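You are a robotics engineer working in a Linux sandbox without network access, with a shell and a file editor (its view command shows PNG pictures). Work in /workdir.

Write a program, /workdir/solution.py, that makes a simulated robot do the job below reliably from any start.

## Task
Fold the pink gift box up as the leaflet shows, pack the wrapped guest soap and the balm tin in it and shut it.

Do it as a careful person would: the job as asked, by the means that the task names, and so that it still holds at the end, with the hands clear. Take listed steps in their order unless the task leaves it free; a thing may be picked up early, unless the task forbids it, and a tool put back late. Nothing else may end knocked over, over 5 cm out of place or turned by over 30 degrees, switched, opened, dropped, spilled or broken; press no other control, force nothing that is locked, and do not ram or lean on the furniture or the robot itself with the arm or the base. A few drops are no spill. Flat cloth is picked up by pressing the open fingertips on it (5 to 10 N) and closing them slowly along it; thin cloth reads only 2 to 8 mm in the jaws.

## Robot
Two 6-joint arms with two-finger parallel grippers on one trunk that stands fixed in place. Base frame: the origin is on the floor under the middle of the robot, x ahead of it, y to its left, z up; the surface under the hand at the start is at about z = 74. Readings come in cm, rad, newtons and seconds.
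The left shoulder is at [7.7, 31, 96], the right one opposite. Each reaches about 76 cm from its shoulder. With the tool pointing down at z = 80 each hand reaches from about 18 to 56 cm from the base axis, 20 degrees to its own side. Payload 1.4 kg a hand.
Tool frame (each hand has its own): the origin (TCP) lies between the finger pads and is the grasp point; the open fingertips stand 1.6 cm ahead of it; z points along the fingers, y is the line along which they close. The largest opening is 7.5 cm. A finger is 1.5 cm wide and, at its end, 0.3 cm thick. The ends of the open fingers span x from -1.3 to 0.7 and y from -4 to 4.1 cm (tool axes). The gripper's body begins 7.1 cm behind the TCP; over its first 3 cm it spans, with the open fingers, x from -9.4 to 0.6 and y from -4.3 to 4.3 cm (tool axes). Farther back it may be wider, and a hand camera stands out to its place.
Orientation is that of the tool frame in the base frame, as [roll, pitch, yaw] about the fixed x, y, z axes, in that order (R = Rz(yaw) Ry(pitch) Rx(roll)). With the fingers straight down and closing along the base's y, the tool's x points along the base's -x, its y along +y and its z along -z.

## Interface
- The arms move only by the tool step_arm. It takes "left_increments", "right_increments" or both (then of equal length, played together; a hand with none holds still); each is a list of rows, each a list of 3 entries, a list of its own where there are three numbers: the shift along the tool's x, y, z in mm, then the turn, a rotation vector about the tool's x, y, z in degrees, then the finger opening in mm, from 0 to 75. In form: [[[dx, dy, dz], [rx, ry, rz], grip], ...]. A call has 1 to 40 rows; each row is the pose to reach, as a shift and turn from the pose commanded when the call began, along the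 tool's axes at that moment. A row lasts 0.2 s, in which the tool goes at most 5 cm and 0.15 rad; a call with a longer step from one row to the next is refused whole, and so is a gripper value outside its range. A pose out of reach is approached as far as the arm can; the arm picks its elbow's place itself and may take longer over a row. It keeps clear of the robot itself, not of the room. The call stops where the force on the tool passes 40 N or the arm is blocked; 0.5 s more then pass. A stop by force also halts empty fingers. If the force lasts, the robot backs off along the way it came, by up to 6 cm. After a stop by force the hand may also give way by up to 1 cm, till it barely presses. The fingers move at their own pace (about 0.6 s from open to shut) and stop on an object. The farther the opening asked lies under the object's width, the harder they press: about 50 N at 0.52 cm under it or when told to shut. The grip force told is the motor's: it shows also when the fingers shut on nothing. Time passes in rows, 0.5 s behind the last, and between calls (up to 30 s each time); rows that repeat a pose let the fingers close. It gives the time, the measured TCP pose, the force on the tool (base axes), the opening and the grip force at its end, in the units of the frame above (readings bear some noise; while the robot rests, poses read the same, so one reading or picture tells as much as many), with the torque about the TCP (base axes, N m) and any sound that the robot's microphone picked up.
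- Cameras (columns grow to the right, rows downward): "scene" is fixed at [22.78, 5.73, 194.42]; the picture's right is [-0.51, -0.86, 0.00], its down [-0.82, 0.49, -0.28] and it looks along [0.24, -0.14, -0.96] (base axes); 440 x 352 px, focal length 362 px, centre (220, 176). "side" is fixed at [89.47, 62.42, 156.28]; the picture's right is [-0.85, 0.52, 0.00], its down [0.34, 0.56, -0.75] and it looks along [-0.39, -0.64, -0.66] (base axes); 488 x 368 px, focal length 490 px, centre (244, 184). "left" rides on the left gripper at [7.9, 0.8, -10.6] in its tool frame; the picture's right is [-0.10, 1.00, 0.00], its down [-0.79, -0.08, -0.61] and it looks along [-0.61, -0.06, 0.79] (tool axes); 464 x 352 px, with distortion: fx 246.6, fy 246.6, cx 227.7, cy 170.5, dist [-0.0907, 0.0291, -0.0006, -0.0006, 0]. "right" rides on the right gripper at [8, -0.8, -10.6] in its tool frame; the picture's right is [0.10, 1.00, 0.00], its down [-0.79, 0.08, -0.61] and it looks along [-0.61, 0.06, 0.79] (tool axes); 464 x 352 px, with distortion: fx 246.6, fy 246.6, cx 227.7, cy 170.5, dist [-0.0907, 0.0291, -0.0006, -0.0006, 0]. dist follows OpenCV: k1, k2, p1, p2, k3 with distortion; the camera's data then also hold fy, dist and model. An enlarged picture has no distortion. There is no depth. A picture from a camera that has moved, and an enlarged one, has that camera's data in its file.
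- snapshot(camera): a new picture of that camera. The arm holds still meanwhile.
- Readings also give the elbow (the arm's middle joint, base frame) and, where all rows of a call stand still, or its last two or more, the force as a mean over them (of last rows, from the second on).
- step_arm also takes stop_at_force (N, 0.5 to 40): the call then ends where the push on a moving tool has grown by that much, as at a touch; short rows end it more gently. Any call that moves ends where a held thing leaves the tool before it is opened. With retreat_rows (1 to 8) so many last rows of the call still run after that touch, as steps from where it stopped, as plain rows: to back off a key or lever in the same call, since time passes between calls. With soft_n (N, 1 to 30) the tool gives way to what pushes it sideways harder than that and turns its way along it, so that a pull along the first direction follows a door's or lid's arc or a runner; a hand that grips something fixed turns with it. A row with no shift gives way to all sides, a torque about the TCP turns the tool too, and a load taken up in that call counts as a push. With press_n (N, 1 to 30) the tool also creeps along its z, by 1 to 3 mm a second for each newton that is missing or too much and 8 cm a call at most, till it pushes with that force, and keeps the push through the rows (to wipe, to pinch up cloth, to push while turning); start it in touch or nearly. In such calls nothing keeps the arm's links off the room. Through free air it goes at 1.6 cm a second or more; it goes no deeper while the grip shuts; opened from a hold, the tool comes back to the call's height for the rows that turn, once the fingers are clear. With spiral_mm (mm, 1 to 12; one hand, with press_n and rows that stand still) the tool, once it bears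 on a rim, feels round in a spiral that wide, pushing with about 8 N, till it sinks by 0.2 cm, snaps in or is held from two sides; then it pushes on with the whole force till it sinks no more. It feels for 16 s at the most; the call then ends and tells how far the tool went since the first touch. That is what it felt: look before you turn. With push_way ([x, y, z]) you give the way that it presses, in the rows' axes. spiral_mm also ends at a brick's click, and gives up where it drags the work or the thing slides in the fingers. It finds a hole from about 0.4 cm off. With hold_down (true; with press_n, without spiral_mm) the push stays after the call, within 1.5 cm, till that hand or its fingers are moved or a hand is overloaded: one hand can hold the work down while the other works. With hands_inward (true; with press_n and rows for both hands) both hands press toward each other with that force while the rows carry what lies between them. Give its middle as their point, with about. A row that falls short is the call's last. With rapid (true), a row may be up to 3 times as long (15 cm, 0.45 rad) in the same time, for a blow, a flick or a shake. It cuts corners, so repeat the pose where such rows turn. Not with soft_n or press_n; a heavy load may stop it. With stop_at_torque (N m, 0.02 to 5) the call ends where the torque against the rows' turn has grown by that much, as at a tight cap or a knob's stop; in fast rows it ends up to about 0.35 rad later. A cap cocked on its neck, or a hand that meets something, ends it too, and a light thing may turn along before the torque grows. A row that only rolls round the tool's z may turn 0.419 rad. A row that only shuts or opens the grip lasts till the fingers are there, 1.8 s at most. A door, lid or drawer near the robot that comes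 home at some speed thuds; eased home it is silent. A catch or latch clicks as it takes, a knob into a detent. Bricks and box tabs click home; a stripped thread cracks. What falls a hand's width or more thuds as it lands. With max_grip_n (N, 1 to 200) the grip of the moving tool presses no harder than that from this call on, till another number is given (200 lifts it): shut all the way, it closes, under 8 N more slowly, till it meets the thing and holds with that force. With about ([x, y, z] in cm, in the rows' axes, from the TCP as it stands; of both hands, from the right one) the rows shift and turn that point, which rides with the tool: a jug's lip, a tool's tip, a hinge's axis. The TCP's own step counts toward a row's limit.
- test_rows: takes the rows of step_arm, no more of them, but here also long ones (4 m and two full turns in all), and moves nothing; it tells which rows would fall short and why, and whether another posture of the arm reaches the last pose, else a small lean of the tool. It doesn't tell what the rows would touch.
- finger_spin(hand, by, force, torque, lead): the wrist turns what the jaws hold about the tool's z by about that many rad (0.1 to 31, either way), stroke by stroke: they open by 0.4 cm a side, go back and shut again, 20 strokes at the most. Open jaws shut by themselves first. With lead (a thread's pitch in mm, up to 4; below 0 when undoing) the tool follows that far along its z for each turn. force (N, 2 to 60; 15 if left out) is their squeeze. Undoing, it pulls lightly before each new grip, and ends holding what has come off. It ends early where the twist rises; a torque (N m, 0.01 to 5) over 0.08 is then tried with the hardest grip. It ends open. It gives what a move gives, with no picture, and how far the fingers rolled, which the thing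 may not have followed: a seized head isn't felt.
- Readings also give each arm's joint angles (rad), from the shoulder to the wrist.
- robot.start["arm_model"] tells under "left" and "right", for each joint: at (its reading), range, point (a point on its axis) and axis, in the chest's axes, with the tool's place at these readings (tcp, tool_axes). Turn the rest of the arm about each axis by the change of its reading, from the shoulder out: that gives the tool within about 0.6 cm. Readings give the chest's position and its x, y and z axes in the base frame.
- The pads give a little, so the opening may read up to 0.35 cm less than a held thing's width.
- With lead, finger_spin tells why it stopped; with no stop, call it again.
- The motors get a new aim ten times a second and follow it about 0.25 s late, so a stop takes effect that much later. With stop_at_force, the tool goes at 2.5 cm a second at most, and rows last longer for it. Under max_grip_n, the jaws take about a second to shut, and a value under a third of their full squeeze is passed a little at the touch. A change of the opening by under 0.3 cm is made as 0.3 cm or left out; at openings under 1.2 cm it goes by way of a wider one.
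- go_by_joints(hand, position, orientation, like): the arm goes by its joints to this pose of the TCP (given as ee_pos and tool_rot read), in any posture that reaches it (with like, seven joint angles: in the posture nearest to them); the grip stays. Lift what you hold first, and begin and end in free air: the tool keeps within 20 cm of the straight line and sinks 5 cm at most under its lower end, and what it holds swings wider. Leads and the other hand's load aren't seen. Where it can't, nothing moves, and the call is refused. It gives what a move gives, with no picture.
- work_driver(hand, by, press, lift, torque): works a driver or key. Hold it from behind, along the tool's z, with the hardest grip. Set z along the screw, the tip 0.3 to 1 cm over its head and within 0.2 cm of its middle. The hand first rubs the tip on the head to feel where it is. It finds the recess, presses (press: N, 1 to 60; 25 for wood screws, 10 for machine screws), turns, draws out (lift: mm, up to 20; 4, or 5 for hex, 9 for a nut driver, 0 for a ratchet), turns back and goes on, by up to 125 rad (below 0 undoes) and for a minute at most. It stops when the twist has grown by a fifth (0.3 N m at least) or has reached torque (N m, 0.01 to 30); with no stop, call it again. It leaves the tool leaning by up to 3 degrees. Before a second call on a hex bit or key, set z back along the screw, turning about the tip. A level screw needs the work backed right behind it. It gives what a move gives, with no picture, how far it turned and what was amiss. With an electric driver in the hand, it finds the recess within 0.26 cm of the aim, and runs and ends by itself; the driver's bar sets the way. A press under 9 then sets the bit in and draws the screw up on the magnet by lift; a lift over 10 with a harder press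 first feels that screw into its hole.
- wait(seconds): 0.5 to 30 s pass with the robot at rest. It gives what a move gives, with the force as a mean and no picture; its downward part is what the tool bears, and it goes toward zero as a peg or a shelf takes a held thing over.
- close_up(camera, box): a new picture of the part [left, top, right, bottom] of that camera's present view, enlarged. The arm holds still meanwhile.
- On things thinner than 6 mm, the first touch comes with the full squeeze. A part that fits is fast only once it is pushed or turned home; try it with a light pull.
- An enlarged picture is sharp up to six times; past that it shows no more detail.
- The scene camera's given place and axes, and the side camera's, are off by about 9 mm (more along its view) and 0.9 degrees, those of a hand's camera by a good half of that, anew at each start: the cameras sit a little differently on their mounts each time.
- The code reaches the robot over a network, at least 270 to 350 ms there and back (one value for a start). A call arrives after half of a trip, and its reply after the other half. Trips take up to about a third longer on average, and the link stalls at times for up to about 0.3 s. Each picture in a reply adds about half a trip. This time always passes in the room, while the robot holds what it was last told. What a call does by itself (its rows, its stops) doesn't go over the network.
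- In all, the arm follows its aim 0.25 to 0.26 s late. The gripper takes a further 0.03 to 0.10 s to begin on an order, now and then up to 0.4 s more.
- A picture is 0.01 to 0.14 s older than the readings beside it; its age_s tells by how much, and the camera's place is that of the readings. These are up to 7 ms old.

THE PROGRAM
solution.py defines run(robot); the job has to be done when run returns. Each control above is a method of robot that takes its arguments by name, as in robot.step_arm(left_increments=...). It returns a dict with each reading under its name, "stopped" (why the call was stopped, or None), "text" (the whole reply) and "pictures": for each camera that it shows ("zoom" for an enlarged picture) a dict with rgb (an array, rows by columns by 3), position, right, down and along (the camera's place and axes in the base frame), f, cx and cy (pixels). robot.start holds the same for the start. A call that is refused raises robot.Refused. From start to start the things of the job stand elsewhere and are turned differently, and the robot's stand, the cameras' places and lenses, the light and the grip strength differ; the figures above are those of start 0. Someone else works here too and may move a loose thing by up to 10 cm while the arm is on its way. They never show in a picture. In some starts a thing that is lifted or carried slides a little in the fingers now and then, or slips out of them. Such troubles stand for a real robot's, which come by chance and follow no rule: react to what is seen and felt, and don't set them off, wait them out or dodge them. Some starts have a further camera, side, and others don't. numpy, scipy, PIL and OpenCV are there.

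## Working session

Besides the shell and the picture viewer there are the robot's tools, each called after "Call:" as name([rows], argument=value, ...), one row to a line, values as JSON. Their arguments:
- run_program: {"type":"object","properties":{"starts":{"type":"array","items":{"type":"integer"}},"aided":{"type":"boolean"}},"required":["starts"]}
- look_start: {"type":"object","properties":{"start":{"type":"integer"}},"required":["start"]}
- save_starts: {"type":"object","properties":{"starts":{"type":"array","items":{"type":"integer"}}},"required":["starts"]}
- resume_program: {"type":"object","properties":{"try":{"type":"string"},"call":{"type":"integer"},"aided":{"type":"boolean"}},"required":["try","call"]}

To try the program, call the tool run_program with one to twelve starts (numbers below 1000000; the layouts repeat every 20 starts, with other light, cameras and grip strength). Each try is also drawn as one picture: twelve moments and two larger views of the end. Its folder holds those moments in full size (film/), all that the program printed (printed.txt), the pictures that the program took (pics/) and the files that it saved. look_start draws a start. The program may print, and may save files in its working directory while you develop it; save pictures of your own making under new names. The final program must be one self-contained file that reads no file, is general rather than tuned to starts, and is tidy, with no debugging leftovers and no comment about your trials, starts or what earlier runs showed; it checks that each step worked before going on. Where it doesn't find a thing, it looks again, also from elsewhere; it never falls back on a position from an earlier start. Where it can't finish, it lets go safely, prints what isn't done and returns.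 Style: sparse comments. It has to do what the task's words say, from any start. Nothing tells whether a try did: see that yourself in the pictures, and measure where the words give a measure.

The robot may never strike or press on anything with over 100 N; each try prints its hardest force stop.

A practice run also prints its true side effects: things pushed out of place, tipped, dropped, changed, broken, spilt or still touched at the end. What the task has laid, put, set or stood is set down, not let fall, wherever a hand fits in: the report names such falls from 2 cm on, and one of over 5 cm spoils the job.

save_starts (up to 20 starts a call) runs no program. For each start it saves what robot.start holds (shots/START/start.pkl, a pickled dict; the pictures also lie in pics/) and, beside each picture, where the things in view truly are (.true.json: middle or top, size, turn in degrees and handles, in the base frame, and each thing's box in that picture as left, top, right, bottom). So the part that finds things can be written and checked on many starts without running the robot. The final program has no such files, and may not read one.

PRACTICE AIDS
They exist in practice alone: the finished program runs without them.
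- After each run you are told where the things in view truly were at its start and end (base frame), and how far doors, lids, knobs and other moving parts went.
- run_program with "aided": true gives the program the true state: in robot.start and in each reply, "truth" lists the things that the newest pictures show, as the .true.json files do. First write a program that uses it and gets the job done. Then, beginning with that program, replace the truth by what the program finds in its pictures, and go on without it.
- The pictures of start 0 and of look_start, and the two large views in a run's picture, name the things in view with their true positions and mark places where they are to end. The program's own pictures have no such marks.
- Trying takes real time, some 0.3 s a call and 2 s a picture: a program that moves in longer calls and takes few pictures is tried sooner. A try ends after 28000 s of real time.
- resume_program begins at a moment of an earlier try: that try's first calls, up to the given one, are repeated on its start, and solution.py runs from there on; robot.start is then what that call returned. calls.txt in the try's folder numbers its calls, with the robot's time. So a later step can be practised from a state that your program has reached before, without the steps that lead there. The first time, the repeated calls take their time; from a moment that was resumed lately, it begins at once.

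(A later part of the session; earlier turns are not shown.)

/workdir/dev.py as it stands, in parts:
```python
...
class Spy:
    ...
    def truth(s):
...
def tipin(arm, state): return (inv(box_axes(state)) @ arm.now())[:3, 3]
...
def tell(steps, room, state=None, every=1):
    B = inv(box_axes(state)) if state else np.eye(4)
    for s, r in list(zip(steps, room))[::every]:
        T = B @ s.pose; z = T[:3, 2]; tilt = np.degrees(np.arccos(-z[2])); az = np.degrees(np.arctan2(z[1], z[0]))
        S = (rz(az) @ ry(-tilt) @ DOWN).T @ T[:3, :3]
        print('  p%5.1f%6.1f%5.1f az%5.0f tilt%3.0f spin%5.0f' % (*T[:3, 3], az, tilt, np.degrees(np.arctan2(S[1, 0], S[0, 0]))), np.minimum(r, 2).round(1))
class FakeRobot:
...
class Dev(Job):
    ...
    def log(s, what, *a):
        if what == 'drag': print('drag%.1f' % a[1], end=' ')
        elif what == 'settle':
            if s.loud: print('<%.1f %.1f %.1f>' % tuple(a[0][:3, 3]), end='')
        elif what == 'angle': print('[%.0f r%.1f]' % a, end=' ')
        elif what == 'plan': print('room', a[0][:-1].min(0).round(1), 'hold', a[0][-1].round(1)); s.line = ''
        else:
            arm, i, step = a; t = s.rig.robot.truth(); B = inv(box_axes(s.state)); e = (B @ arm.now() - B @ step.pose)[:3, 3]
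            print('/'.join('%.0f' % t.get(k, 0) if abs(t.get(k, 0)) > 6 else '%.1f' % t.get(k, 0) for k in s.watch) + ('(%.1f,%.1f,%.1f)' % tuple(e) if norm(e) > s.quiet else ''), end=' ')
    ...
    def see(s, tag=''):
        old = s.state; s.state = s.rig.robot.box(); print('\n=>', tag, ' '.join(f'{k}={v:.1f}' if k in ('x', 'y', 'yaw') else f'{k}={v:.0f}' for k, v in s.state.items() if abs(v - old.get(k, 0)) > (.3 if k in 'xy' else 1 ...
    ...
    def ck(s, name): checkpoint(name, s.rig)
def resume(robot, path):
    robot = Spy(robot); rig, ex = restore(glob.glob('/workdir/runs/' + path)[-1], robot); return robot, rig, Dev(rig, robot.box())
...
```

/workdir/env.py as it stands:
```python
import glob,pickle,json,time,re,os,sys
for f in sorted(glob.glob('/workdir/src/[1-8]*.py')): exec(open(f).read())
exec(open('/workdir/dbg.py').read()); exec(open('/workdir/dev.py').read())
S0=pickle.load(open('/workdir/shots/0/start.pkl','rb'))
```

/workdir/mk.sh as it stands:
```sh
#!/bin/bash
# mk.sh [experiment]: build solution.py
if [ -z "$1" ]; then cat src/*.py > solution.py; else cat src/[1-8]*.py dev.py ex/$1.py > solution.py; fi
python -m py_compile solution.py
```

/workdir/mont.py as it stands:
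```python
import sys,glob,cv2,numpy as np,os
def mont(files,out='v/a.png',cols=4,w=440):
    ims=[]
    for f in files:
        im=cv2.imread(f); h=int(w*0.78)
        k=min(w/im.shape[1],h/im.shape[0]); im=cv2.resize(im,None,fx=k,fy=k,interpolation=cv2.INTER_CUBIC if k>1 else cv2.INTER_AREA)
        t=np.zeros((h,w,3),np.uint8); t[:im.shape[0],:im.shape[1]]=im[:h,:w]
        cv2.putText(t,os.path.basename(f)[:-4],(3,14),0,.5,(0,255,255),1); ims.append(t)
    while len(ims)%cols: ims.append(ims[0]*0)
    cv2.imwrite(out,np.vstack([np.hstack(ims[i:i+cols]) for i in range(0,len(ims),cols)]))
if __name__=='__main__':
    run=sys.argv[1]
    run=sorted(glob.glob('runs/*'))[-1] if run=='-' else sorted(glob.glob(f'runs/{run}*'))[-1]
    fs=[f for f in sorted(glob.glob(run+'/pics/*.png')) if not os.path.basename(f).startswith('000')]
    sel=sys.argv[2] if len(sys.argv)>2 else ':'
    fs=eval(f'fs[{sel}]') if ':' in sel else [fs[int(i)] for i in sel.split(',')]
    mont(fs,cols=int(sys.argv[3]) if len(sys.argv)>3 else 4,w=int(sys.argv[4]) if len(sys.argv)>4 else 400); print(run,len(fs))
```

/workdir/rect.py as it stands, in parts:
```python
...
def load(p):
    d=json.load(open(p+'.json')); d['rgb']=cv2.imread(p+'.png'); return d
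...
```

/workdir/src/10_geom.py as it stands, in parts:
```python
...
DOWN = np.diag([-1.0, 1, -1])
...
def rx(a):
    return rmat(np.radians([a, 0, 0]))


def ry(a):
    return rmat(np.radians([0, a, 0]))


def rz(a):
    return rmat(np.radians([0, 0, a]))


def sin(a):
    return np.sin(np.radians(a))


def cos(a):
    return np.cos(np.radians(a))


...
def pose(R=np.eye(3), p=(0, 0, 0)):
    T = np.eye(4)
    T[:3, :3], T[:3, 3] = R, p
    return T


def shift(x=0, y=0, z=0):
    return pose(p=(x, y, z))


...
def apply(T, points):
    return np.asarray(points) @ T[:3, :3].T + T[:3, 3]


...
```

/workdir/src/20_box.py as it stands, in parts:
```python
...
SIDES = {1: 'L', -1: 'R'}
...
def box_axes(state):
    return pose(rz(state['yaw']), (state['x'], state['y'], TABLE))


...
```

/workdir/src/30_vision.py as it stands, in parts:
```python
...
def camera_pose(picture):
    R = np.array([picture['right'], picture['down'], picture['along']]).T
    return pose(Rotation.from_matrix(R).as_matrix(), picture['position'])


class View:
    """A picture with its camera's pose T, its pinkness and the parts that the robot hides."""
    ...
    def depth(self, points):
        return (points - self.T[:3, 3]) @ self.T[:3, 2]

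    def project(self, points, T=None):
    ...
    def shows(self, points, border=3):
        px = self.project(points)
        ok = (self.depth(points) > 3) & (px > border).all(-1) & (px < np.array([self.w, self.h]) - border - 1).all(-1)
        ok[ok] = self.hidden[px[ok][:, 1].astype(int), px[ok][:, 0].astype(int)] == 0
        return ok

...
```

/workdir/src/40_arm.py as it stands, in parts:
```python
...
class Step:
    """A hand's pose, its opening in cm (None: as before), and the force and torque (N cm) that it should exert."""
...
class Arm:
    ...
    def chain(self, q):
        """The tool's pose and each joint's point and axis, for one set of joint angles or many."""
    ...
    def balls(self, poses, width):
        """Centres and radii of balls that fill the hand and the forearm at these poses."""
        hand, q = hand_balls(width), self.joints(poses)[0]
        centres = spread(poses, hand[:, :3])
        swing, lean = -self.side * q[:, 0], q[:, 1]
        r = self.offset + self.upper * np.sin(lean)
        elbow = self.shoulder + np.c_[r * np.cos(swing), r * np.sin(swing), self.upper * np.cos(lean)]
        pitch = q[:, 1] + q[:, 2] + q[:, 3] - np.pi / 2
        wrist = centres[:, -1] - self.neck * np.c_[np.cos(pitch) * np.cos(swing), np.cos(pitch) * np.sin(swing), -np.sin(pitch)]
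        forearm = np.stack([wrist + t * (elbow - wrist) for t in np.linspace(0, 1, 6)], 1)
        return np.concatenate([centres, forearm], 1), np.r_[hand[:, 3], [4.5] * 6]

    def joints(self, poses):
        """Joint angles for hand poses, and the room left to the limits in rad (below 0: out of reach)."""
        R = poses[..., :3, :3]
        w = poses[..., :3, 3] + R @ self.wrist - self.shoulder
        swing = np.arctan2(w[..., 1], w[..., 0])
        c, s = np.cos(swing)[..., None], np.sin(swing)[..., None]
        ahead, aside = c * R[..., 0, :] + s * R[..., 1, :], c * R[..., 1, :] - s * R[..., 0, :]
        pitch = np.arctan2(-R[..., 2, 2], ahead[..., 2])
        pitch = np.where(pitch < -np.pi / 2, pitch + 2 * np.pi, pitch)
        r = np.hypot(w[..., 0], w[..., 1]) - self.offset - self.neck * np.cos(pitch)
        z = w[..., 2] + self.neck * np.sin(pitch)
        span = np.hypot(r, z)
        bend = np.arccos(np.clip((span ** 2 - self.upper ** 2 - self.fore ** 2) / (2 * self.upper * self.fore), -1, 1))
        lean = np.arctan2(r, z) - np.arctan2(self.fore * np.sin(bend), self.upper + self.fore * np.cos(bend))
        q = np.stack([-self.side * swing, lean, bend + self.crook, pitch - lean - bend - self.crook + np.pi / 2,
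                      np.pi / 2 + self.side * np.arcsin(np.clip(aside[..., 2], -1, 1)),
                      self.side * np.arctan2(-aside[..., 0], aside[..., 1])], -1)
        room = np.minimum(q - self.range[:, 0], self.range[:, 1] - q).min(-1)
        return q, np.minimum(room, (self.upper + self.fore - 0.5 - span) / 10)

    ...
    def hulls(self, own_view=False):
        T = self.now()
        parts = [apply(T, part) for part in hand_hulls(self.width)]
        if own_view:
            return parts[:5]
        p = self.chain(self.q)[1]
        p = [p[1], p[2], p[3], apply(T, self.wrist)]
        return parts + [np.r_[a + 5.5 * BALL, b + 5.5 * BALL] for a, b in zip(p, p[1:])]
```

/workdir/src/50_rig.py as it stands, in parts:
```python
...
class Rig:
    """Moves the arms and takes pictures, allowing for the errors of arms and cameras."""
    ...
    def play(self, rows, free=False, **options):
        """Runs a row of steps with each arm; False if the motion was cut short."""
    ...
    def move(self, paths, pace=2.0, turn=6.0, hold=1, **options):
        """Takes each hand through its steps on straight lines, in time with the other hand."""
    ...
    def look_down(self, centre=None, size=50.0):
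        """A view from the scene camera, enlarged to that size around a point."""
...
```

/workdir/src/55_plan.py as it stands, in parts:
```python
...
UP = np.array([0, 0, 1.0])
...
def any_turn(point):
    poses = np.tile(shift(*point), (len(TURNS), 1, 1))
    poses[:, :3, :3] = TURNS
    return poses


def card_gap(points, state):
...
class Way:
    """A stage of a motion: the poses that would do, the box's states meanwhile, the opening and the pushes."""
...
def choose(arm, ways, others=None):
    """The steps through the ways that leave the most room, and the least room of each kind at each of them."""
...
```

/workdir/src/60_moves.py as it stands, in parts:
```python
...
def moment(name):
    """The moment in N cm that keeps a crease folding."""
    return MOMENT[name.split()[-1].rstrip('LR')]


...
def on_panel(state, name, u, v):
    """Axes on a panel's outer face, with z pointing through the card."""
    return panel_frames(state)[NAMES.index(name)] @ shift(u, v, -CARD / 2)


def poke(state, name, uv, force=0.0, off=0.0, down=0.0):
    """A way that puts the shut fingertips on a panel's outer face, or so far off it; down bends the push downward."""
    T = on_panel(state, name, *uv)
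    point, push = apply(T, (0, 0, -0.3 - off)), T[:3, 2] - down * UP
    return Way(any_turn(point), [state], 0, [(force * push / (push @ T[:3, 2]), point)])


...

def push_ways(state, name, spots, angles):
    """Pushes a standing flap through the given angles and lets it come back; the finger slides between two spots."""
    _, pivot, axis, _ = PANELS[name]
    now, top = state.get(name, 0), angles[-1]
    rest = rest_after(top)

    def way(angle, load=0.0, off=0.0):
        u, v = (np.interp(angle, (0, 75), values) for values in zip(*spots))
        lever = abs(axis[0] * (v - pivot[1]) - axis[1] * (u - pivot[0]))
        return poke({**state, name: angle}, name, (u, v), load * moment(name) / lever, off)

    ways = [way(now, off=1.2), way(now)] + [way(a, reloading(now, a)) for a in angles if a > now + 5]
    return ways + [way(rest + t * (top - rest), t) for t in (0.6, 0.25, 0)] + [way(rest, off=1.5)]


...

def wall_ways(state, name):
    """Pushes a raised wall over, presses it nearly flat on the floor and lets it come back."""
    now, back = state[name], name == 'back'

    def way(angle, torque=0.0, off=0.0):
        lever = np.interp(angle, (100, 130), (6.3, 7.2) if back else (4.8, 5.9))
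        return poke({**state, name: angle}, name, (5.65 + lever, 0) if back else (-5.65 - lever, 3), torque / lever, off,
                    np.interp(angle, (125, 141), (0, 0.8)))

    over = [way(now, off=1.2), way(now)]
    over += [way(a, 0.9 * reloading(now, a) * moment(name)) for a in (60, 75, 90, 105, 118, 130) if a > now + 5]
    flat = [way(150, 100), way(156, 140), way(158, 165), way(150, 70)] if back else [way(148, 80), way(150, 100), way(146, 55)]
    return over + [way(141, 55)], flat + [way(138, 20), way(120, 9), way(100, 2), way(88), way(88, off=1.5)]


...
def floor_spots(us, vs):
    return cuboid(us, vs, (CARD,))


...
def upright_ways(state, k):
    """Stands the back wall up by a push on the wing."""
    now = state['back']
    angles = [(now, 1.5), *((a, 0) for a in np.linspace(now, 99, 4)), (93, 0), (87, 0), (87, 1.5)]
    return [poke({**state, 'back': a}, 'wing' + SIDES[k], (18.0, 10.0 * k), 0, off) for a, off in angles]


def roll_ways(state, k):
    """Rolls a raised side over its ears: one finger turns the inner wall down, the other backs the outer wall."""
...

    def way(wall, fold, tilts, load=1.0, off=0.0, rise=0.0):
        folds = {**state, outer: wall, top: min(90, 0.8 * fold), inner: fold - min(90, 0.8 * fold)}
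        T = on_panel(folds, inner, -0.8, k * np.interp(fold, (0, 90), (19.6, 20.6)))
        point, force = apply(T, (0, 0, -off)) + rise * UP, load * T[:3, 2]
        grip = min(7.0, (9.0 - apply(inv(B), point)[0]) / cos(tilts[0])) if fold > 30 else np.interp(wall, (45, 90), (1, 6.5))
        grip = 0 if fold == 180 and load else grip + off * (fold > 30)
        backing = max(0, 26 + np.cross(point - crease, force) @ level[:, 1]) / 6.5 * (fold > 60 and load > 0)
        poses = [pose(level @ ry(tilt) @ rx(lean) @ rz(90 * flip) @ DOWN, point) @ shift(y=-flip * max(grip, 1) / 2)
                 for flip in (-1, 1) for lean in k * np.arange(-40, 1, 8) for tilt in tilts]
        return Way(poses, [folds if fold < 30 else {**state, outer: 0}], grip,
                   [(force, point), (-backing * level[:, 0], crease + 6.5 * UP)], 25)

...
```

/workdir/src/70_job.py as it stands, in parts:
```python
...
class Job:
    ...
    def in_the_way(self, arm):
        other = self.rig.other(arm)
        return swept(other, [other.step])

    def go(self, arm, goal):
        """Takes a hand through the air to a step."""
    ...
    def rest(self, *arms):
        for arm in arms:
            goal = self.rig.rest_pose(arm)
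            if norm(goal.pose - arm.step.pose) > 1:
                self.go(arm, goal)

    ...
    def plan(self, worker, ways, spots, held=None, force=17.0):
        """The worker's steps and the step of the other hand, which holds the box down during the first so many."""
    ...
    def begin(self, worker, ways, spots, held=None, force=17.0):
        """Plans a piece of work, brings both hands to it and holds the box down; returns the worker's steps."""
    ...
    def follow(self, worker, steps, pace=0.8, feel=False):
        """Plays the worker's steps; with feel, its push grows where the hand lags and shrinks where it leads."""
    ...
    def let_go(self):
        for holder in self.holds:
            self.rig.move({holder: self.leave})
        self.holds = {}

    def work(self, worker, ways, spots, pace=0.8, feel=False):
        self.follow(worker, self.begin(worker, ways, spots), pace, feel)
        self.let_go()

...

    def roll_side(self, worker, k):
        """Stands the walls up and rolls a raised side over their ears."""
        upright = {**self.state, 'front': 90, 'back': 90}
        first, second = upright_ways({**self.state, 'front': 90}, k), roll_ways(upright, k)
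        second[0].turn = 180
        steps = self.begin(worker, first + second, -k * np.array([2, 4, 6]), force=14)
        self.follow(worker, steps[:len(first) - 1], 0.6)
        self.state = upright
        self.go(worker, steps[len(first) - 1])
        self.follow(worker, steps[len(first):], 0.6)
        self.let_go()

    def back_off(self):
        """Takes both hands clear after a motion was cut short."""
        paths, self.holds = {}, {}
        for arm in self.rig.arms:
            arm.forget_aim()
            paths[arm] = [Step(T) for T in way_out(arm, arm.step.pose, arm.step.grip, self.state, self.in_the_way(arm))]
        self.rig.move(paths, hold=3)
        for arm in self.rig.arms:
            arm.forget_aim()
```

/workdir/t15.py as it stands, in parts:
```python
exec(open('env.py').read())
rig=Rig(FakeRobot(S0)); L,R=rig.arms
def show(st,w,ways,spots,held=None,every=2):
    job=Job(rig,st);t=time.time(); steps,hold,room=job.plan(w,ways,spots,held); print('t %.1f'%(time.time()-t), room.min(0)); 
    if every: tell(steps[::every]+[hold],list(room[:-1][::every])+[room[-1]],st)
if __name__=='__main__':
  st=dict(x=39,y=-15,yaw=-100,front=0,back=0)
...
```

```bash
cd /workdir; python - <<'E'
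p='src/60_moves.py'; s=open(p).read()
s=s.replace('''def push_ways(state, name, spots, angles):''','''def push_ways(state, name, spots, angles, sway=0.0):''')
s=s.replace('''        return poke({**state, name: angle}, name, (u, v), load * moment(name) / lever, off)
''','''        folds = {**state, name: angle, 'lid': state.get('lid', 0) + sway * load * cos(angle)}
        return poke(folds, name, (u, v), load * moment(name) / lever, off)
''')
s=s.replace('''def wall_ways(''','''def wing_ways(state, k):
    return push_ways(state, 'wing' + SIDES[k], [(17.8, 12.1 * k)] * 2, (25, 50, 75, 100, 120, 140, 158, 174), 11)


def wall_ways(''')
a=s.index("    def way(wall, fold, tilts, load=1.0"); 
s=s[:a]+'''    def way(wall, fold, tilt, load=0.0, off=0.0):
        folds = {**state, outer: wall, top: min(90, 0.8 * fold), inner: fold - min(90, 0.8 * fold)}
        T = on_panel(folds, inner, -0.8, k * np.interp(fold, (0, 90), (19.6, 20.6)))
        point, force = apply(T, (0, 0, -off)), load * T[:3, 2]
        grip = min(7.0, (9.0 - apply(inv(B), point)[0]) / cos(tilt)) if fold > 30 else np.interp(wall, (45, 90), (1, 6.5))
        backing = max(0, 26 + np.cross(point - crease, force) @ level[:, 1]) / 6.5 * (fold > 60 and load > 0)
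        poses = [pose(level @ ry(tilt) @ rx(lean) @ rz(90 * flip) @ DOWN, point) @ shift(y=-flip * grip / 2)
                 for flip in (-1, 1) for lean in k * np.arange(-40, 1, 8)]
        return Way(poses, [folds if fold < 30 else {**state, outer: 0}], grip,
                   [(force, point), (-backing * level[:, 0], crease + 6.5 * UP)], 25 if fold > 0 or off == 0 else 180)

    now = state[outer]
    ways = [way(now, 0, 62, 0, 1.8), way(now, 0, 62), way((now + 90) / 2, 3, 62, 1), way(90, 10, 62, 2.5)]
    ways += [way(90, fold, tilt, 4.2) for fold, tilt in ((45, 55), (70, 40), (95, 25), (115, 12), (135, 4), (150, 0), (162, 0))]
    return ways + [astride(state, k, 2.7, 8)]


def astride(state, k, height, turn=28):
    """Puts the fingers to either side of a rolled wall."""
    B = box_axes(state) @ pose(rz(90 * k), (-0.8, 8.5 * k, height))
    poses = [B @ pose(rx(lean) @ rz(90 * flip) @ DOWN) for flip in (-1, 1) for lean in k * np.arange(-40, 1, 8)]
    return Way(poses, [{**state, **{name + SIDES[k]: 90 for name in ('outer', 'top', 'inner')}}], 1.6, turn=turn)


def strip_way(state, k):
    """Presses on the top of a rolled wall."""
    B = box_axes(state)
    poses = any_turn(apply(B, (-0.5, 8.3 * k, 7.25)))
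    return Way(poses, [state], 0, [(-30 * UP, None)], extra=0.3 * (1 - abs(poses[:, :3, 0] @ B[:3, 1])))
'''
open(p,'w').write(s)
p='src/70_job.py'; s=open(p).read()
a=s.index("    def roll_side"); b=s.index('    def back_off')
s=s[:a]+'''    def roll_side(self, worker, k, first):
        """Rolls a raised side over its ears and eases its tabs into the slots; the first side needs the walls stood up."""
        upright = {**self.state, 'front': 90, 'back': 90}
        before = upright_ways({**self.state, 'front': 90}, k) if first else []
        steps = self.begin(worker, before + roll_ways(upright, k), -k * np.array([2, 4, 6]), force=14)
        if before:
            self.follow(worker, steps[:len(before) - 1], 0.6)
            self.state = upright
            self.go(worker, steps[len(before) - 1])
        self.follow(worker, steps[len(before):], 0.6)
        self.ease_tabs(worker, steps[-1].pose)
        self.let_go()

    def ease_tabs(self, worker, T):
        """Pinches a rolled wall shut and slackens the pinch, so that the tabs can drop."""
        for slack in 0.06, 0.1, 0.16:
            self.rig.play({worker: [Step(T, 0)] * 5})
            self.log('ease', worker)
            self.rig.play({worker: [Step(T, worker.width + slack, -2 * UP)] * 7})
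            self.log('ease', worker)
        self.rig.move({worker: [*[Step(T, 2.8)] * 3, Step(shift(z=6.5) @ T)]})

    def lock_side(self, worker, k):
        """Presses a rolled wall down; True if its tabs clicked home."""
        (press,), _ = choose(worker, [strip_way(self.state, k)], self.in_the_way(worker))
        self.go(worker, Step(shift(z=1.5) @ press.pose, 0))
        self.rig.heard = ''
        for share in 0.2, 0.65, 0.9, 1.1:
            self.rig.move({worker: [Step(press.pose), Step(press.pose, 0, share * press.force)][share > 0.2:]}, pace=0.7)
            self.log('ease', worker)
            if self.rig.heard.count('click') > 1:
                break
        self.rig.move({worker: [Step(press.pose), Step(shift(z=3) @ press.pose)]})
        return 'click' in self.rig.heard

'''+s[b:]
open(p,'w').write(s)
p='dev.py'; s=open(p).read()
s=s.replace("        elif what == 'angle'","        elif what == 'ease': print('{' + '/'.join('%.0f' % s.rig.robot.truth().get(k, 0) for k in s.watch[:3]) + ' w%.2f z%.1f}' % (a[0].width, tipin(a[0], s.state)[2]), end='')\n        elif what == 'angle'")
open(p,'w').write(s)
E
cat > ex/e28.py <<'E'
def run(robot):
    robot,rig,job=resume(robot,'060_start4/ck_s5.pkl'); L,R=rig.arms; job.quiet=1.3
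    job.watch=('outerR','topR','innerR')
    job.roll_side(R,-1,False); job.see(); job.ck('s6')
    if job.state['innerR']<70: return
    print(job.lock_side(R,-1)); job.see(); job.ck('s7')
    for k,w in ((1,L),(-1,R)):
        job.watch=('wing'+SIDES[k],'lid')
        job.work(w,wing_ways(job.state,k),floor_spots((-2,0),(-4*k,-1*k)),feel=True); job.see()
    job.ck('w'); job.rest(L,R); rig.look_down(np.array([39,-20,80.]),36)
E
./mk.sh e28
```

```text
(no output)
```

Call:
resume_program(try="060_start4", call=392, aided=true)

```text
start 4: the program crashed; ended at 1094 s after 65 calls; force stops 0; side effects: none; picture: runs/061_start4/film.png
truly, at the start (base frame, cm): pink gift box middle [32.2, -17.3, 74.1], turned -93.0 degrees; wrapped guest soap middle [43.8, 26.1, 75.4], turned -95.0 degrees; pink gift box inside top [32.6, -17.4, 74.3], turned -93.0 degrees; balm tin middle [43.0, 16.8, 75.3], turned -95.0 degrees; pink gift box back wall middle [41.2, -17.8, 74.1], turned to -0.0 degrees (shut 90.0, open 0.0); pink gift box left inner wall middle [33.1, 2.3, 74.1], turned to 0.0 degrees (shut 90.0, open 0.0); pink gift box left wall top middle [32.9, -1.4, 74.1], turned to 0.0 degrees (shut 90.0, open 0.0); pink gift box left back ear middle [41.6, -6.8, 74.1], turned to 0.0 degrees (shut 90.0, open 0.0); pink gift box left outer wall middle [32.7, -5.1, 74.1], turned to -0.0 degrees (shut 90.0, open 0.0); pink gift box front wall middle [23.1, -16.9, 74.1], turned to -0.0 degrees (shut 90.0, open 0.0); pink gift box right back ear middle [40.5, -28.8, 74.1], turned to 0.0 degrees (shut 90.0, open 0.0); pink gift box right outer wall middle [31.6, -29.6, 74.1], turned to -0.0 degrees (shut 90.0, open 0.0); pink gift box lid middle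 [50.1, -18.2, 74.1], turned to -0.0 degrees (shut 90.0, open 0.0); pink gift box left front ear middle [23.8, -5.9, 74.1], turned to -0.0 degrees (shut 90.0, open 0.0); pink gift box left lid wing middle [50.6, -8.0, 74.1], turned to 0.0 degrees (shut 90.0, open 0.0); bamboo tray middle [43.4, 22.0, 74.6], turned -95.0 degrees
truly, at the end (base frame, cm): pink gift box middle [38.3, -19.5, 74.1], turned -94.0 degrees; wrapped guest soap middle [43.8, 26.1, 75.4], turned -95.0 degrees; pink gift box inside top [38.7, -19.5, 74.3], turned -94.0 degrees; balm tin middle [43.0, 16.8, 75.3], turned -95.0 degrees; pink gift box front wall middle [32.6, -19.1, 77.5], turned to 89.2 degrees (shut 90.0, open 0.0); pink gift box right lid wing middle [43.1, -30.0, 86.4], turned to 1.5 degrees (shut 90.0, open 0.0); pink gift box tuck flap middle [43.5, -19.8, 95.0], turned to 0.6 degrees (shut 90.0, open 0.0); pink gift box lid middle [43.8, -19.8, 86.4], turned to 1.3 degrees (shut 90.0, open 0.0); pink gift box right wall top middle [37.8, -28.0, 81.0], turned to 82.9 degrees (shut 90.0, open 0.0); pink gift box left wall top middle [38.8, -10.9, 81.0], turned to 89.2 degrees (shut 90.0, open 0.0); pink gift box left front ear middle [35.7, -10.8, 77.4], turned to 89.5 degrees (shut 90.0, open 0.0); pink gift box right inner wall middle [37.8, -27.6, 77.7], turned to 96.5 degrees (shut 90.0, open 0.0); pink gift box left inner wall middle [38.8, -11.3, 77.6], turned to 90.2 degrees (shut 90.0, open 0.0); pink gift box left lid wing middle [41.7, -12.1, 86.4], turned to 93.7 degrees (shut 90.0, open 0.0); pink gift box back wall middle [43.9, -19.8, 77.6], turned to 90.2 degrees (shut 90.0, open 0.0); pink gift box right outer wall middle [37.7, -28.3, 77.6], turned to 89.6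 degrees (shut 90.0, open 0.0)
truly, parts that move: pink gift box back wall turns from 90 (shut) to 0 (open) degrees: -0 at the start, -0 to 90.2 on the way, 90.2 at the end; pink gift box left inner wall turns from 90 (shut) to 0 (open) degrees: 0 at the start, 0 to 99.9 on the way, 90.2 at the end; pink gift box left wall top turns from 90 (shut) to 0 (open) degrees: 0 at the start, 0 to 90.5 on the way, 89.2 at the end; pink gift box left back ear turns from 90 (shut) to 0 (open) degrees: 0 at the start, 0 to 0 on the way, 0 at the end; pink gift box left outer wall turns from 90 (shut) to 0 (open) degrees: -0 at the start, -0 to 89.7 on the way, 89.6 at the end; pink gift box front wall turns from 90 (shut) to 0 (open) degrees: -0 at the start, -0 to 90.6 on the way, 89.2 at the end; pink gift box right back ear turns from 90 (shut) to 0 (open) degrees: 0 at the start, 0 to 90 on the way, 89.5 at the end; pink gift box right outer wall turns from 90 (shut) to 0 (open) degrees: -0 at the start, -0 to 90.4 on the way, 89.6 at the end
room [0.7 1.6 2.  0.1] hold [2.1 3.9 1.4 2.6]
45/8/2.3 69/9/2.3 90/16/7 90/44/13 90/69/12 90/94/10 90/99/24 90/99/38 90/99/52 90/95/66 90/80/88 {90/72/109 w0.86 z3.2}{90/79/101 w0.96 z2.4}{90/79/101 w0.86 z2.4} [414]>> heard: click, click
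{90/80/100 w0.96 z2.4}{90/80/100 w0.86 z2.4}{90/80/99 w1.08 z2.3}
=>  x=40.2 y=-21.0 back=89 front=91 back earR=90 outerR=90 innerR=99 topR=80 front earR=90
## checkpoint s6 call 418 t=990
{90/80/99 w0.00 z7.1}{90/80/99 w0.00 z7.0}{90/81/99 w0.00 z6.7}{90/83/96 w0.00 z6.5}False

=>  innerR=96 topR=83
## checkpoint s7 call 425 t=1010
room [1.2 3.9 2.  1.3] hold [2.3 3.7 1.1 0.7]
 [428]>> the right forearm leant on something, up to 8 N
 [429]>> the right forearm leant on something, up to 7 N
1.1/1.5 39/1.7 59/1.7 75/1.7 102/1.7 124/0.8 146/-1.1 169/-1.0 172/-7 152/-3.2 126/-2.3 112/-1.7 97/-1.5 
=>  lid=-2 wingL=97
room [1.5 2.8 2.  0.8] hold [1.  2.2 0.8 0.3]
 [455]>> stopped in row 12 (left hand): the arm was blocked (hand on something outside)
 [456]>> stopped in row 7 (left hand): the arm was blocked (hand on something outside)
Traceback (most recent call last):
  File "solution.py", line 1457, in run
    job.work(w,wing_ways(job.state,k),floor_spots((-2,0),(-4*k,-1*k)),feel=True); job.see()
    ~~~~~~~~^^^^^^^^^^^^^^^^^^^^^^^^^^^^^^^^^^^^^^^^^^^^^^^^^^^^^^^^^^^^^^^^^^^^
  File "solution.py", line 1305, in work
    self.follow(worker, self.begin(worker, ways, spots), pace, feel)
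    ~~~~~~~~~~~^^^^^^^^^^^^^^^^^^^^^^^^^^^^^^^^^^^^^^^^^^^^^^^^^^^^^
  File "solution.py", line 1291, in follow
    raise Trouble('a move was cut short')
<run_path>.Trouble: a move was cut short
```

```bash
cd /workdir && ls runs/061_start4/film; sed -n '426,431p;452,457p' runs/061_start4/calls.txt | cut -c1-40 | tr '\n' ';'; cat > t22.py <<'E'
exec(open('t15.py').read().split("if __name__")[0])
st={'x':40.2,'y':-21,'yaw':1.7,'back':89,'front':91,'lid':3,'tuck':1}
for S in 'LR': st.update({n+S:90 for n in ('outer','top','inner','front ear','back ear')})
job=Job(rig,st); steps,hold,room=job.plan(L,wing_ways(st,1),floor_spots((-2,0),(-4,-1))); tell([hold],room[-1:],st)
c,r=R.balls(hold.pose[None],0); print(np.c_[apply(inv(box_axes(st)),c[0]),r,card_gap(c[0],st)-r][-9:].round(1)); print(R.joints(hold.pose)[0])
E
python t22.py; python - <<'E'
from mont import mont
import glob
fs=sorted(glob.glob('runs/061_start4/film/*.png'))
mont([fs[i] for i in (6,7,8,11)],cols=4,w=400)
E
```

```text
00_838s.png
01_838s.png
02_883s.png
03_883s.png
04_934s.png
05_934s.png
06_985s.png
07_985s.png
08_1039s.png
09_1039s.png
10_1094s.png
11_1094s.png
426 1019.7 s step_arm;427 1022.3 s step_arm;428 1024.5 s step_arm;429 1025.7 s step_arm;430 1027.2 s step_arm;431 1032.1 s step_arm;452 1078.4 s step_arm;453 1081.6 s step_arm;454 1083.8 s step_arm;455 1087.5 s step_arm;456 1090.4 s step_arm;457 1093.4 s step_arm;  p -2.0  -1.0  0.3 az  -62 tilt 12 spin   12 [2.  2.  0.8 0.8]
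[[ -5.6   9.6  11.2   2.3   1.8]
 [ -2.2  -2.6  14.9   3.8   3.7]
 [ -2.6  -1.8  19.    4.    3.8]
 [ -3.1  -1.9  26.4   4.5   3.9]
 [ -6.4  -2.5  30.1   4.5   8.4]
 [ -9.8  -3.2  33.8   4.5  13.2]
 [-13.1  -3.8  37.6   4.5  18.1]
 [-16.4  -4.5  41.3   4.5  23. ]
 [-19.8  -5.1  45.    4.5  28. ]]
[0.22 0.51 2.13 0.44 1.77 1.47]
```

View /workdir/v/a.png

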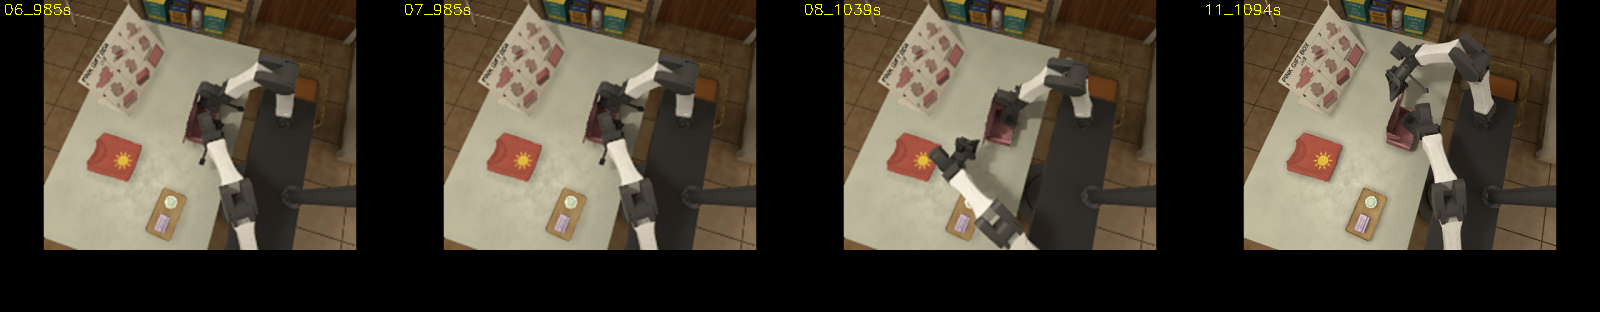

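```bash
cd /workdir && cat > t23.py <<'E'
exec(open('env.py').read())
ims=[]
for s in range(20):
    S=pickle.load(open(f'shots/{s}/start.pkl','rb'))
    if 'side' not in S['pictures']: continue
    rig=Rig(FakeRobot(S)); p=S['pictures']['side']; v=View(p,camera_pose(p))
    for arm in rig.arms:
        c,r=arm.balls(arm.now()[None],7.5); c=c[0]; mid=v.project(c[-7]); 
        k=4; h=int(v.f*17/v.depth(c[-7]))
        if not v.shows(c[[-7,-6,0,-4]],12).all(): continue
        M=np.array([[1,0,-mid[0]+h],[0,1,-mid[1]+h]])*(200/h)
        im=cv2.warpAffine(np.uint8(255*(p['rgb'][...,::-1]/255)**.55),M,(400,400),flags=cv2.INTER_CUBIC)
        for ci,ri in list(zip(c,r))[-19:]:
            q=M@np.r_[v.project(ci),1]; cv2.circle(im,tuple(np.int32(q)),int(v.f*ri/v.depth(ci)*200/h),(0,255,255),1)
        _,P,A=arm.chain(arm.q)
        for j in (3,4): cv2.line(im,*[tuple(np.int32(M@np.r_[v.project(P[j]+t*A[j]),1])) for t in (0,8)],(0,0,255) if j==3 else (255,0,0),1)
        ims.append(im)
print(len(ims)); _,P,A=arm.chain(np.radians([0,0,90,0,90,0])); print(P,A,arm.wrist,arm.neck)
ims=ims[:6]; cv2.imwrite('v/a.png',np.vstack([np.hstack(ims[:3]),np.hstack(ims[3:6])]))
E
python t23.py
```

```text
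21
[[  6.   -29.98  91.9 ]
 [  8.   -29.99  95.99]
 [  8.   -29.97 122.39]
 [ 32.49 -29.99 128.39]
 [ 39.9  -30.   132.34]
 [ 43.42 -30.   128.4 ]] [[ 0.  0.  1.]
 [ 0.  1.  0.]
 [ 0.  1.  0.]
 [ 0.  1.  0.]
 [ 0. -0. -1.]
 [ 1. -0.  0.]] [ -4.39   0.01 -18.23] 7.403171068672151
```

View /workdir/v/a.png

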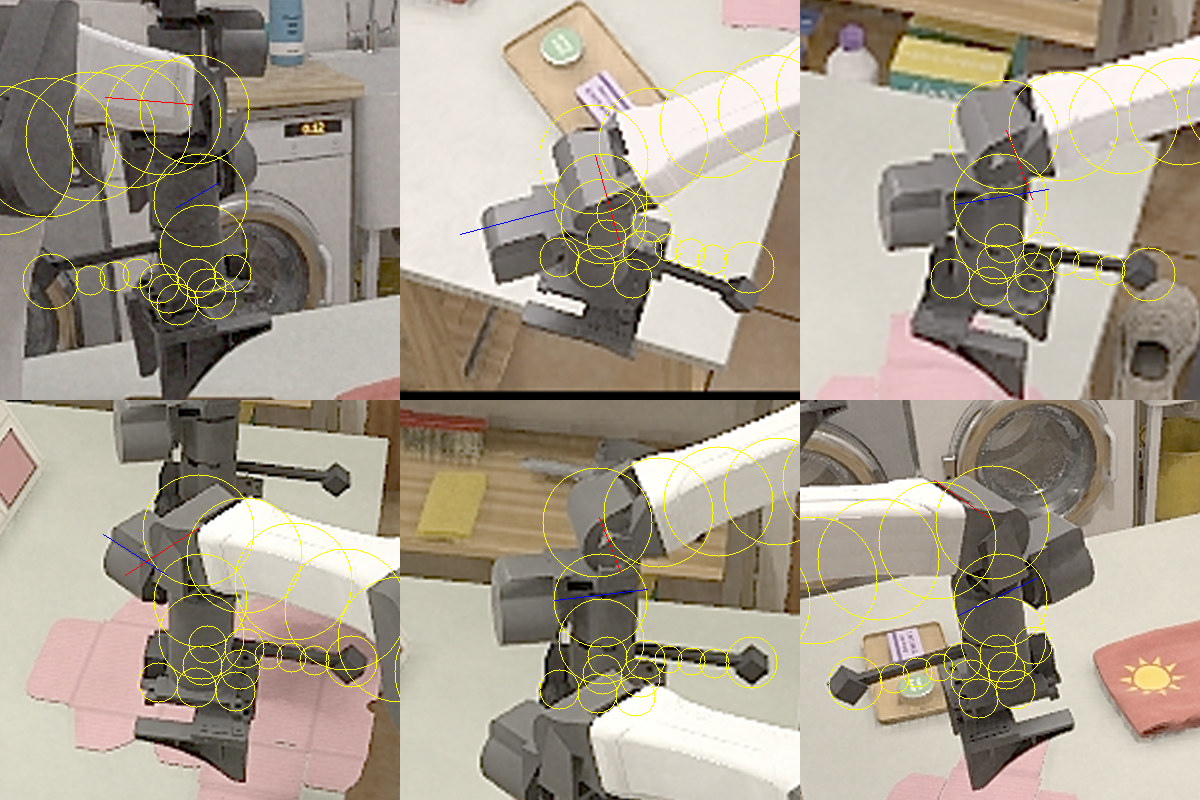

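```bash
cd /workdir && python - <<'E'
p='src/40_arm.py'; s=open(p).read()
a=s.index("        swing, lean = -self.side"); b=s.index("    def joints(")
s=s[:a]+'''        swing, slope = -self.side * q[:, 0], np.cumsum(q[:, 1:4], 1)

        def toward(angle):
            return np.c_[np.sin(angle) * np.cos(swing), np.sin(angle) * np.sin(swing), np.cos(angle)]

        elbow = self.shoulder + self.offset * toward(np.pi / 2) + self.upper * toward(slope[:, 0])
        elbow += 4 * toward(slope[:, 1] - np.pi / 2)
        wrist, motor = centres[:, -1] - self.neck * toward(slope[:, 2]), centres[:, -1] + 6.3 * toward(slope[:, 2] - np.pi / 2)
        links = [motor, (motor + wrist) / 2] + [wrist + t * (elbow - wrist) for t in np.linspace(0, 1, 7)]
        return np.concatenate([centres, np.stack(links, 1)], 1), np.r_[hand[:, 3], 4.2, 3.5, [4.5] * 7]

'''+s[b:]
s=s.replace('''        p = self.chain(self.q)[1]
        p = [p[1], p[2], p[3], apply(T, self.wrist)]
''','''        _, p, axes = self.chain(self.q)
        crook = p[2] - 4 * np.cross(axes[2], p[3] - p[2]) / self.fore
        p = [p[1], p[2], crook, p[3], apply(T, self.wrist), p[4] + (p[4] - apply(T, self.wrist)) / 4]
''')
open(p,'w').write(s)
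E
sed -i 's/\[-19:\]/[-22:]/; s/c\[-7\]/c[-10]/g; s/c\[\[-7,-6,0,-4\]\]/c[[-10,-7,0,-5]]/' t23.py; sed -i 's/ims=ims\[:6\].*/cv2.imwrite("v\/a.png",np.hstack([ims[i] for i in (1,2,5)]))/' t23.py; python t23.py >/dev/null
cat > ex/e28.py <<'E'
def run(robot):
    robot,rig,job=resume(robot,'061_start4/ck_s7.pkl'); L,R=rig.arms; job.quiet=1.3
    for k,w in ((1,L),(-1,R)):
        job.watch=('wing'+SIDES[k],'lid')
        job.work(w,wing_ways(job.state,k),k*np.array([-5,-2.5,0]),feel=True); job.see()
    job.ck('w'); job.rest(L,R); rig.look_down(np.array([39,-20,80.]),36); job.ck('w2')
E
sed -i 's/158, 174), 11)/158, 174), 5)/' src/60_moves.py; ./mk.sh e28
```

```text
(no output)
```

View /workdir/v/a.png

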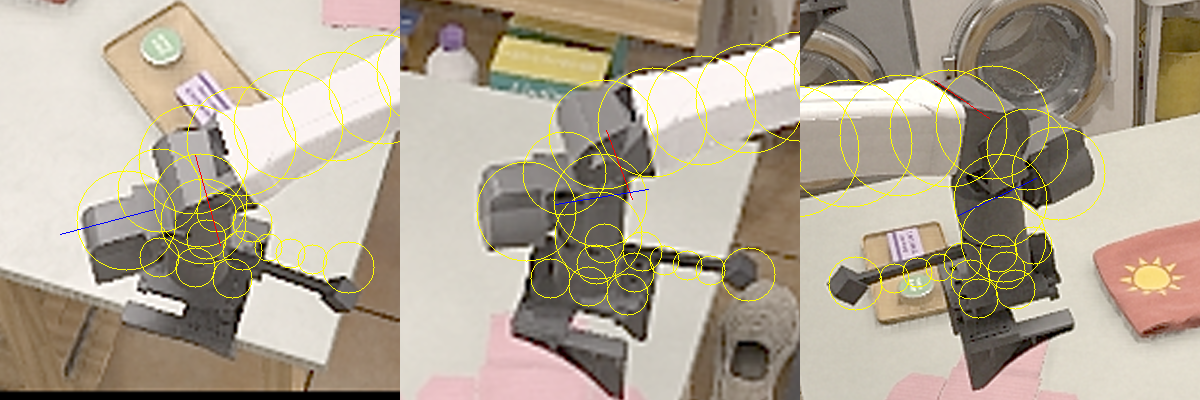

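Call:
resume_program(try="061_start4", call=425, aided=true)

```text
start 4: the program crashed; ended at 1010 s after 0 calls; force stops 0; side effects: none; picture: runs/062_start4/film.png
truly, at the start (base frame, cm): pink gift box middle [32.2, -17.3, 74.1], turned -93.0 degrees; wrapped guest soap middle [43.8, 26.1, 75.4], turned -95.0 degrees; pink gift box inside top [32.6, -17.4, 74.3], turned -93.0 degrees; balm tin middle [43.0, 16.8, 75.3], turned -95.0 degrees; pink gift box back wall middle [41.2, -17.8, 74.1], turned to -0.0 degrees (shut 90.0, open 0.0); pink gift box left inner wall middle [33.1, 2.3, 74.1], turned to 0.0 degrees (shut 90.0, open 0.0); pink gift box left wall top middle [32.9, -1.4, 74.1], turned to 0.0 degrees (shut 90.0, open 0.0); pink gift box left back ear middle [41.6, -6.8, 74.1], turned to 0.0 degrees (shut 90.0, open 0.0); pink gift box left outer wall middle [32.7, -5.1, 74.1], turned to -0.0 degrees (shut 90.0, open 0.0); pink gift box front wall middle [23.1, -16.9, 74.1], turned to -0.0 degrees (shut 90.0, open 0.0); pink gift box right back ear middle [40.5, -28.8, 74.1], turned to 0.0 degrees (shut 90.0, open 0.0); pink gift box right outer wall middle [31.6, -29.6, 74.1], turned to -0.0 degrees (shut 90.0, open 0.0); pink gift box lid middle [50.1, -18.2, 74.1], turned to -0.0 degrees (shut 90.0, open 0.0); pink gift box left front ear middle [23.8, -5.9, 74.1], turned to -0.0 degrees (shut 90.0, open 0.0); pink gift box left lid wing middle [50.6, -8.0, 74.1], turned to 0.0 degrees (shut 90.0, open 0.0); bamboo tray middle [43.4, 22.0, 74.6], turned -95.0 degrees
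truly, at the end (base frame, cm): pink gift box middle [39.6, -21.5, 74.1], turned -89.0 degrees; wrapped guest soap middle [43.8, 26.1, 75.4], turned -95.0 degrees; pink gift box inside top [40.0, -21.5, 74.3], turned -89.0 degrees; balm tin middle [43.0, 16.8, 75.3], turned -95.0 degrees; pink gift box right wall top middle [39.7, -30.0, 81.0], turned to 82.8 degrees (shut 90.0, open 0.0); pink gift box left wall top middle [39.4, -13.0, 81.0], turned to 89.3 degrees (shut 90.0, open 0.0); pink gift box left front ear middle [36.3, -13.1, 77.4], turned to 89.5 degrees (shut 90.0, open 0.0); pink gift box right lid wing middle [45.2, -31.6, 86.4], turned to 0.9 degrees (shut 90.0, open 0.0); pink gift box left inner wall middle [39.4, -13.4, 77.6], turned to 90.1 degrees (shut 90.0, open 0.0); pink gift box left outer wall middle [39.4, -12.7, 77.6], turned to 89.6 degrees (shut 90.0, open 0.0); pink gift box right inner wall middle [39.7, -29.6, 77.7], turned to 96.5 degrees (shut 90.0, open 0.0); pink gift box right outer wall middle [39.7, -30.4, 77.6], turned to 89.6 degrees (shut 90.0, open 0.0); pink gift box right front ear middle [36.6, -30.1, 77.4], turned to 89.5 degrees (shut 90.0, open 0.0); pink gift box front wall middle [33.9, -21.6, 77.5], turned to 90.5 degrees (shut 90.0, open 0.0); pink gift box right back ear middle [42.9, -30.0, 77.4], turned to 89.5 degrees (shut 90.0, open 0.0); pink gift box left back ear middle [42.6, -12.9, 77.4], turned to 89.5 degrees (shut 90.0, open 0.0)
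truly, parts that move: pink gift box back wall turns from 90 (shut) to 0 (open) degrees: -0 at the start, -0 to 89.3 on the way, 89.3 at the end; pink gift box left inner wall turns from 90 (shut) to 0 (open) degrees: 0 at the start, 0 to 90.1 on the way, 90.1 at the end; pink gift box left wall top turns from 90 (shut) to 0 (open) degrees: 0 at the start, 0 to 89.4 on the way, 89.3 at the end; pink gift box left back ear turns from 90 (shut) to 0 (open) degrees: 0 at the start, 0 to 89.5 on the way, 89.5 at the end; pink gift box left outer wall turns from 90 (shut) to 0 (open) degrees: -0 at the start, -0 to 89.6 on the way, 89.6 at the end; pink gift box front wall turns from 90 (shut) to 0 (open) degrees: -0 at the start, -0 to 90.6 on the way, 90.5 at the end; pink gift box right back ear turns from 90 (shut) to 0 (open) degrees: 0 at the start, 0 to 90 on the way, 89.5 at the end; pink gift box right outer wall turns from 90 (shut) to 0 (open) degrees: -0 at the start, -0 to 90.4 on the way, 89.6 at the end
Traceback (most recent call last):
  File "solution.py", line 1457, in run
    job.work(w,wing_ways(job.state,k),k*np.array([-5,-2.5,0]),feel=True); job.see()
    ~~~~~~~~^^^^^^^^^^^^^^^^^^^^^^^^^^^^^^^^^^^^^^^^^^^^^^^^^^^^^^^^^^^^
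  File "solution.py", line 1309, in work
    self.follow(worker, self.begin(worker, ways, spots), pace, feel)
                        ~~~~~~~~~~^^^^^^^^^^^^^^^^^^^^^
  File "solution.py", line 1271, in begin
    steps, hold, room = self.plan(worker, ways, spots, held, force)
                        ~~~~~~~~~^^^^^^^^^^^^^^^^^^^^^^^^^^^^^^^^^^
  File "solution.py", line 1261, in plan
    steps, room = choose(worker, ways)
                  ~~~~~~^^^^^^^^^^^^^^
  File "solution.py", line 888, in choose
    poses, room = way.poses[keep], rooms(arm, way.poses[keep], way.grip, way.states, others, force=way.force)
                                   ~~~~~^^^^^^^^^^^^^^^^^^^^^^^^^^^^^^^^^^^^^^^^^^^^^^^^^^^^^^^^^^^^^^^^^^^^^
  File "solution.py", line 851, in rooms
    room = robot_room(arm, arm.told(poses, force, 0 * UP), grip, others)
  File "solution.py", line 837, in robot_room
    centres, radii = arm.balls(poses, grip)
                     ~~~~~~~~~^^^^^^^^^^^^^
  File "solution.py", line 485, in balls
    elbow = self.shoulder + self.offset * toward(np.pi / 2) + self.upper * toward(slope[:, 0])
                                          ~~~~~~^^^^^^^^^^^
  File "solution.py", line 483, in toward
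    return np.c_[np.sin(angle) * np.cos(swing), np.sin(angle) * np.sin(swing), np.cos(angle)]
           ~~~~~^^^^^^^^^^^^^^^^^^^^^^^^^^^^^^^^^^^^^^^^^^^^^^^^^^^^^^^^^^^^^^^^^^^^^^^^^^^^^
ValueError: all the input array dimensions except for the concatenation axis must match exactly, but along dimension 0, the array at index 0 has size 445 and the array at index 2 has size 1
```

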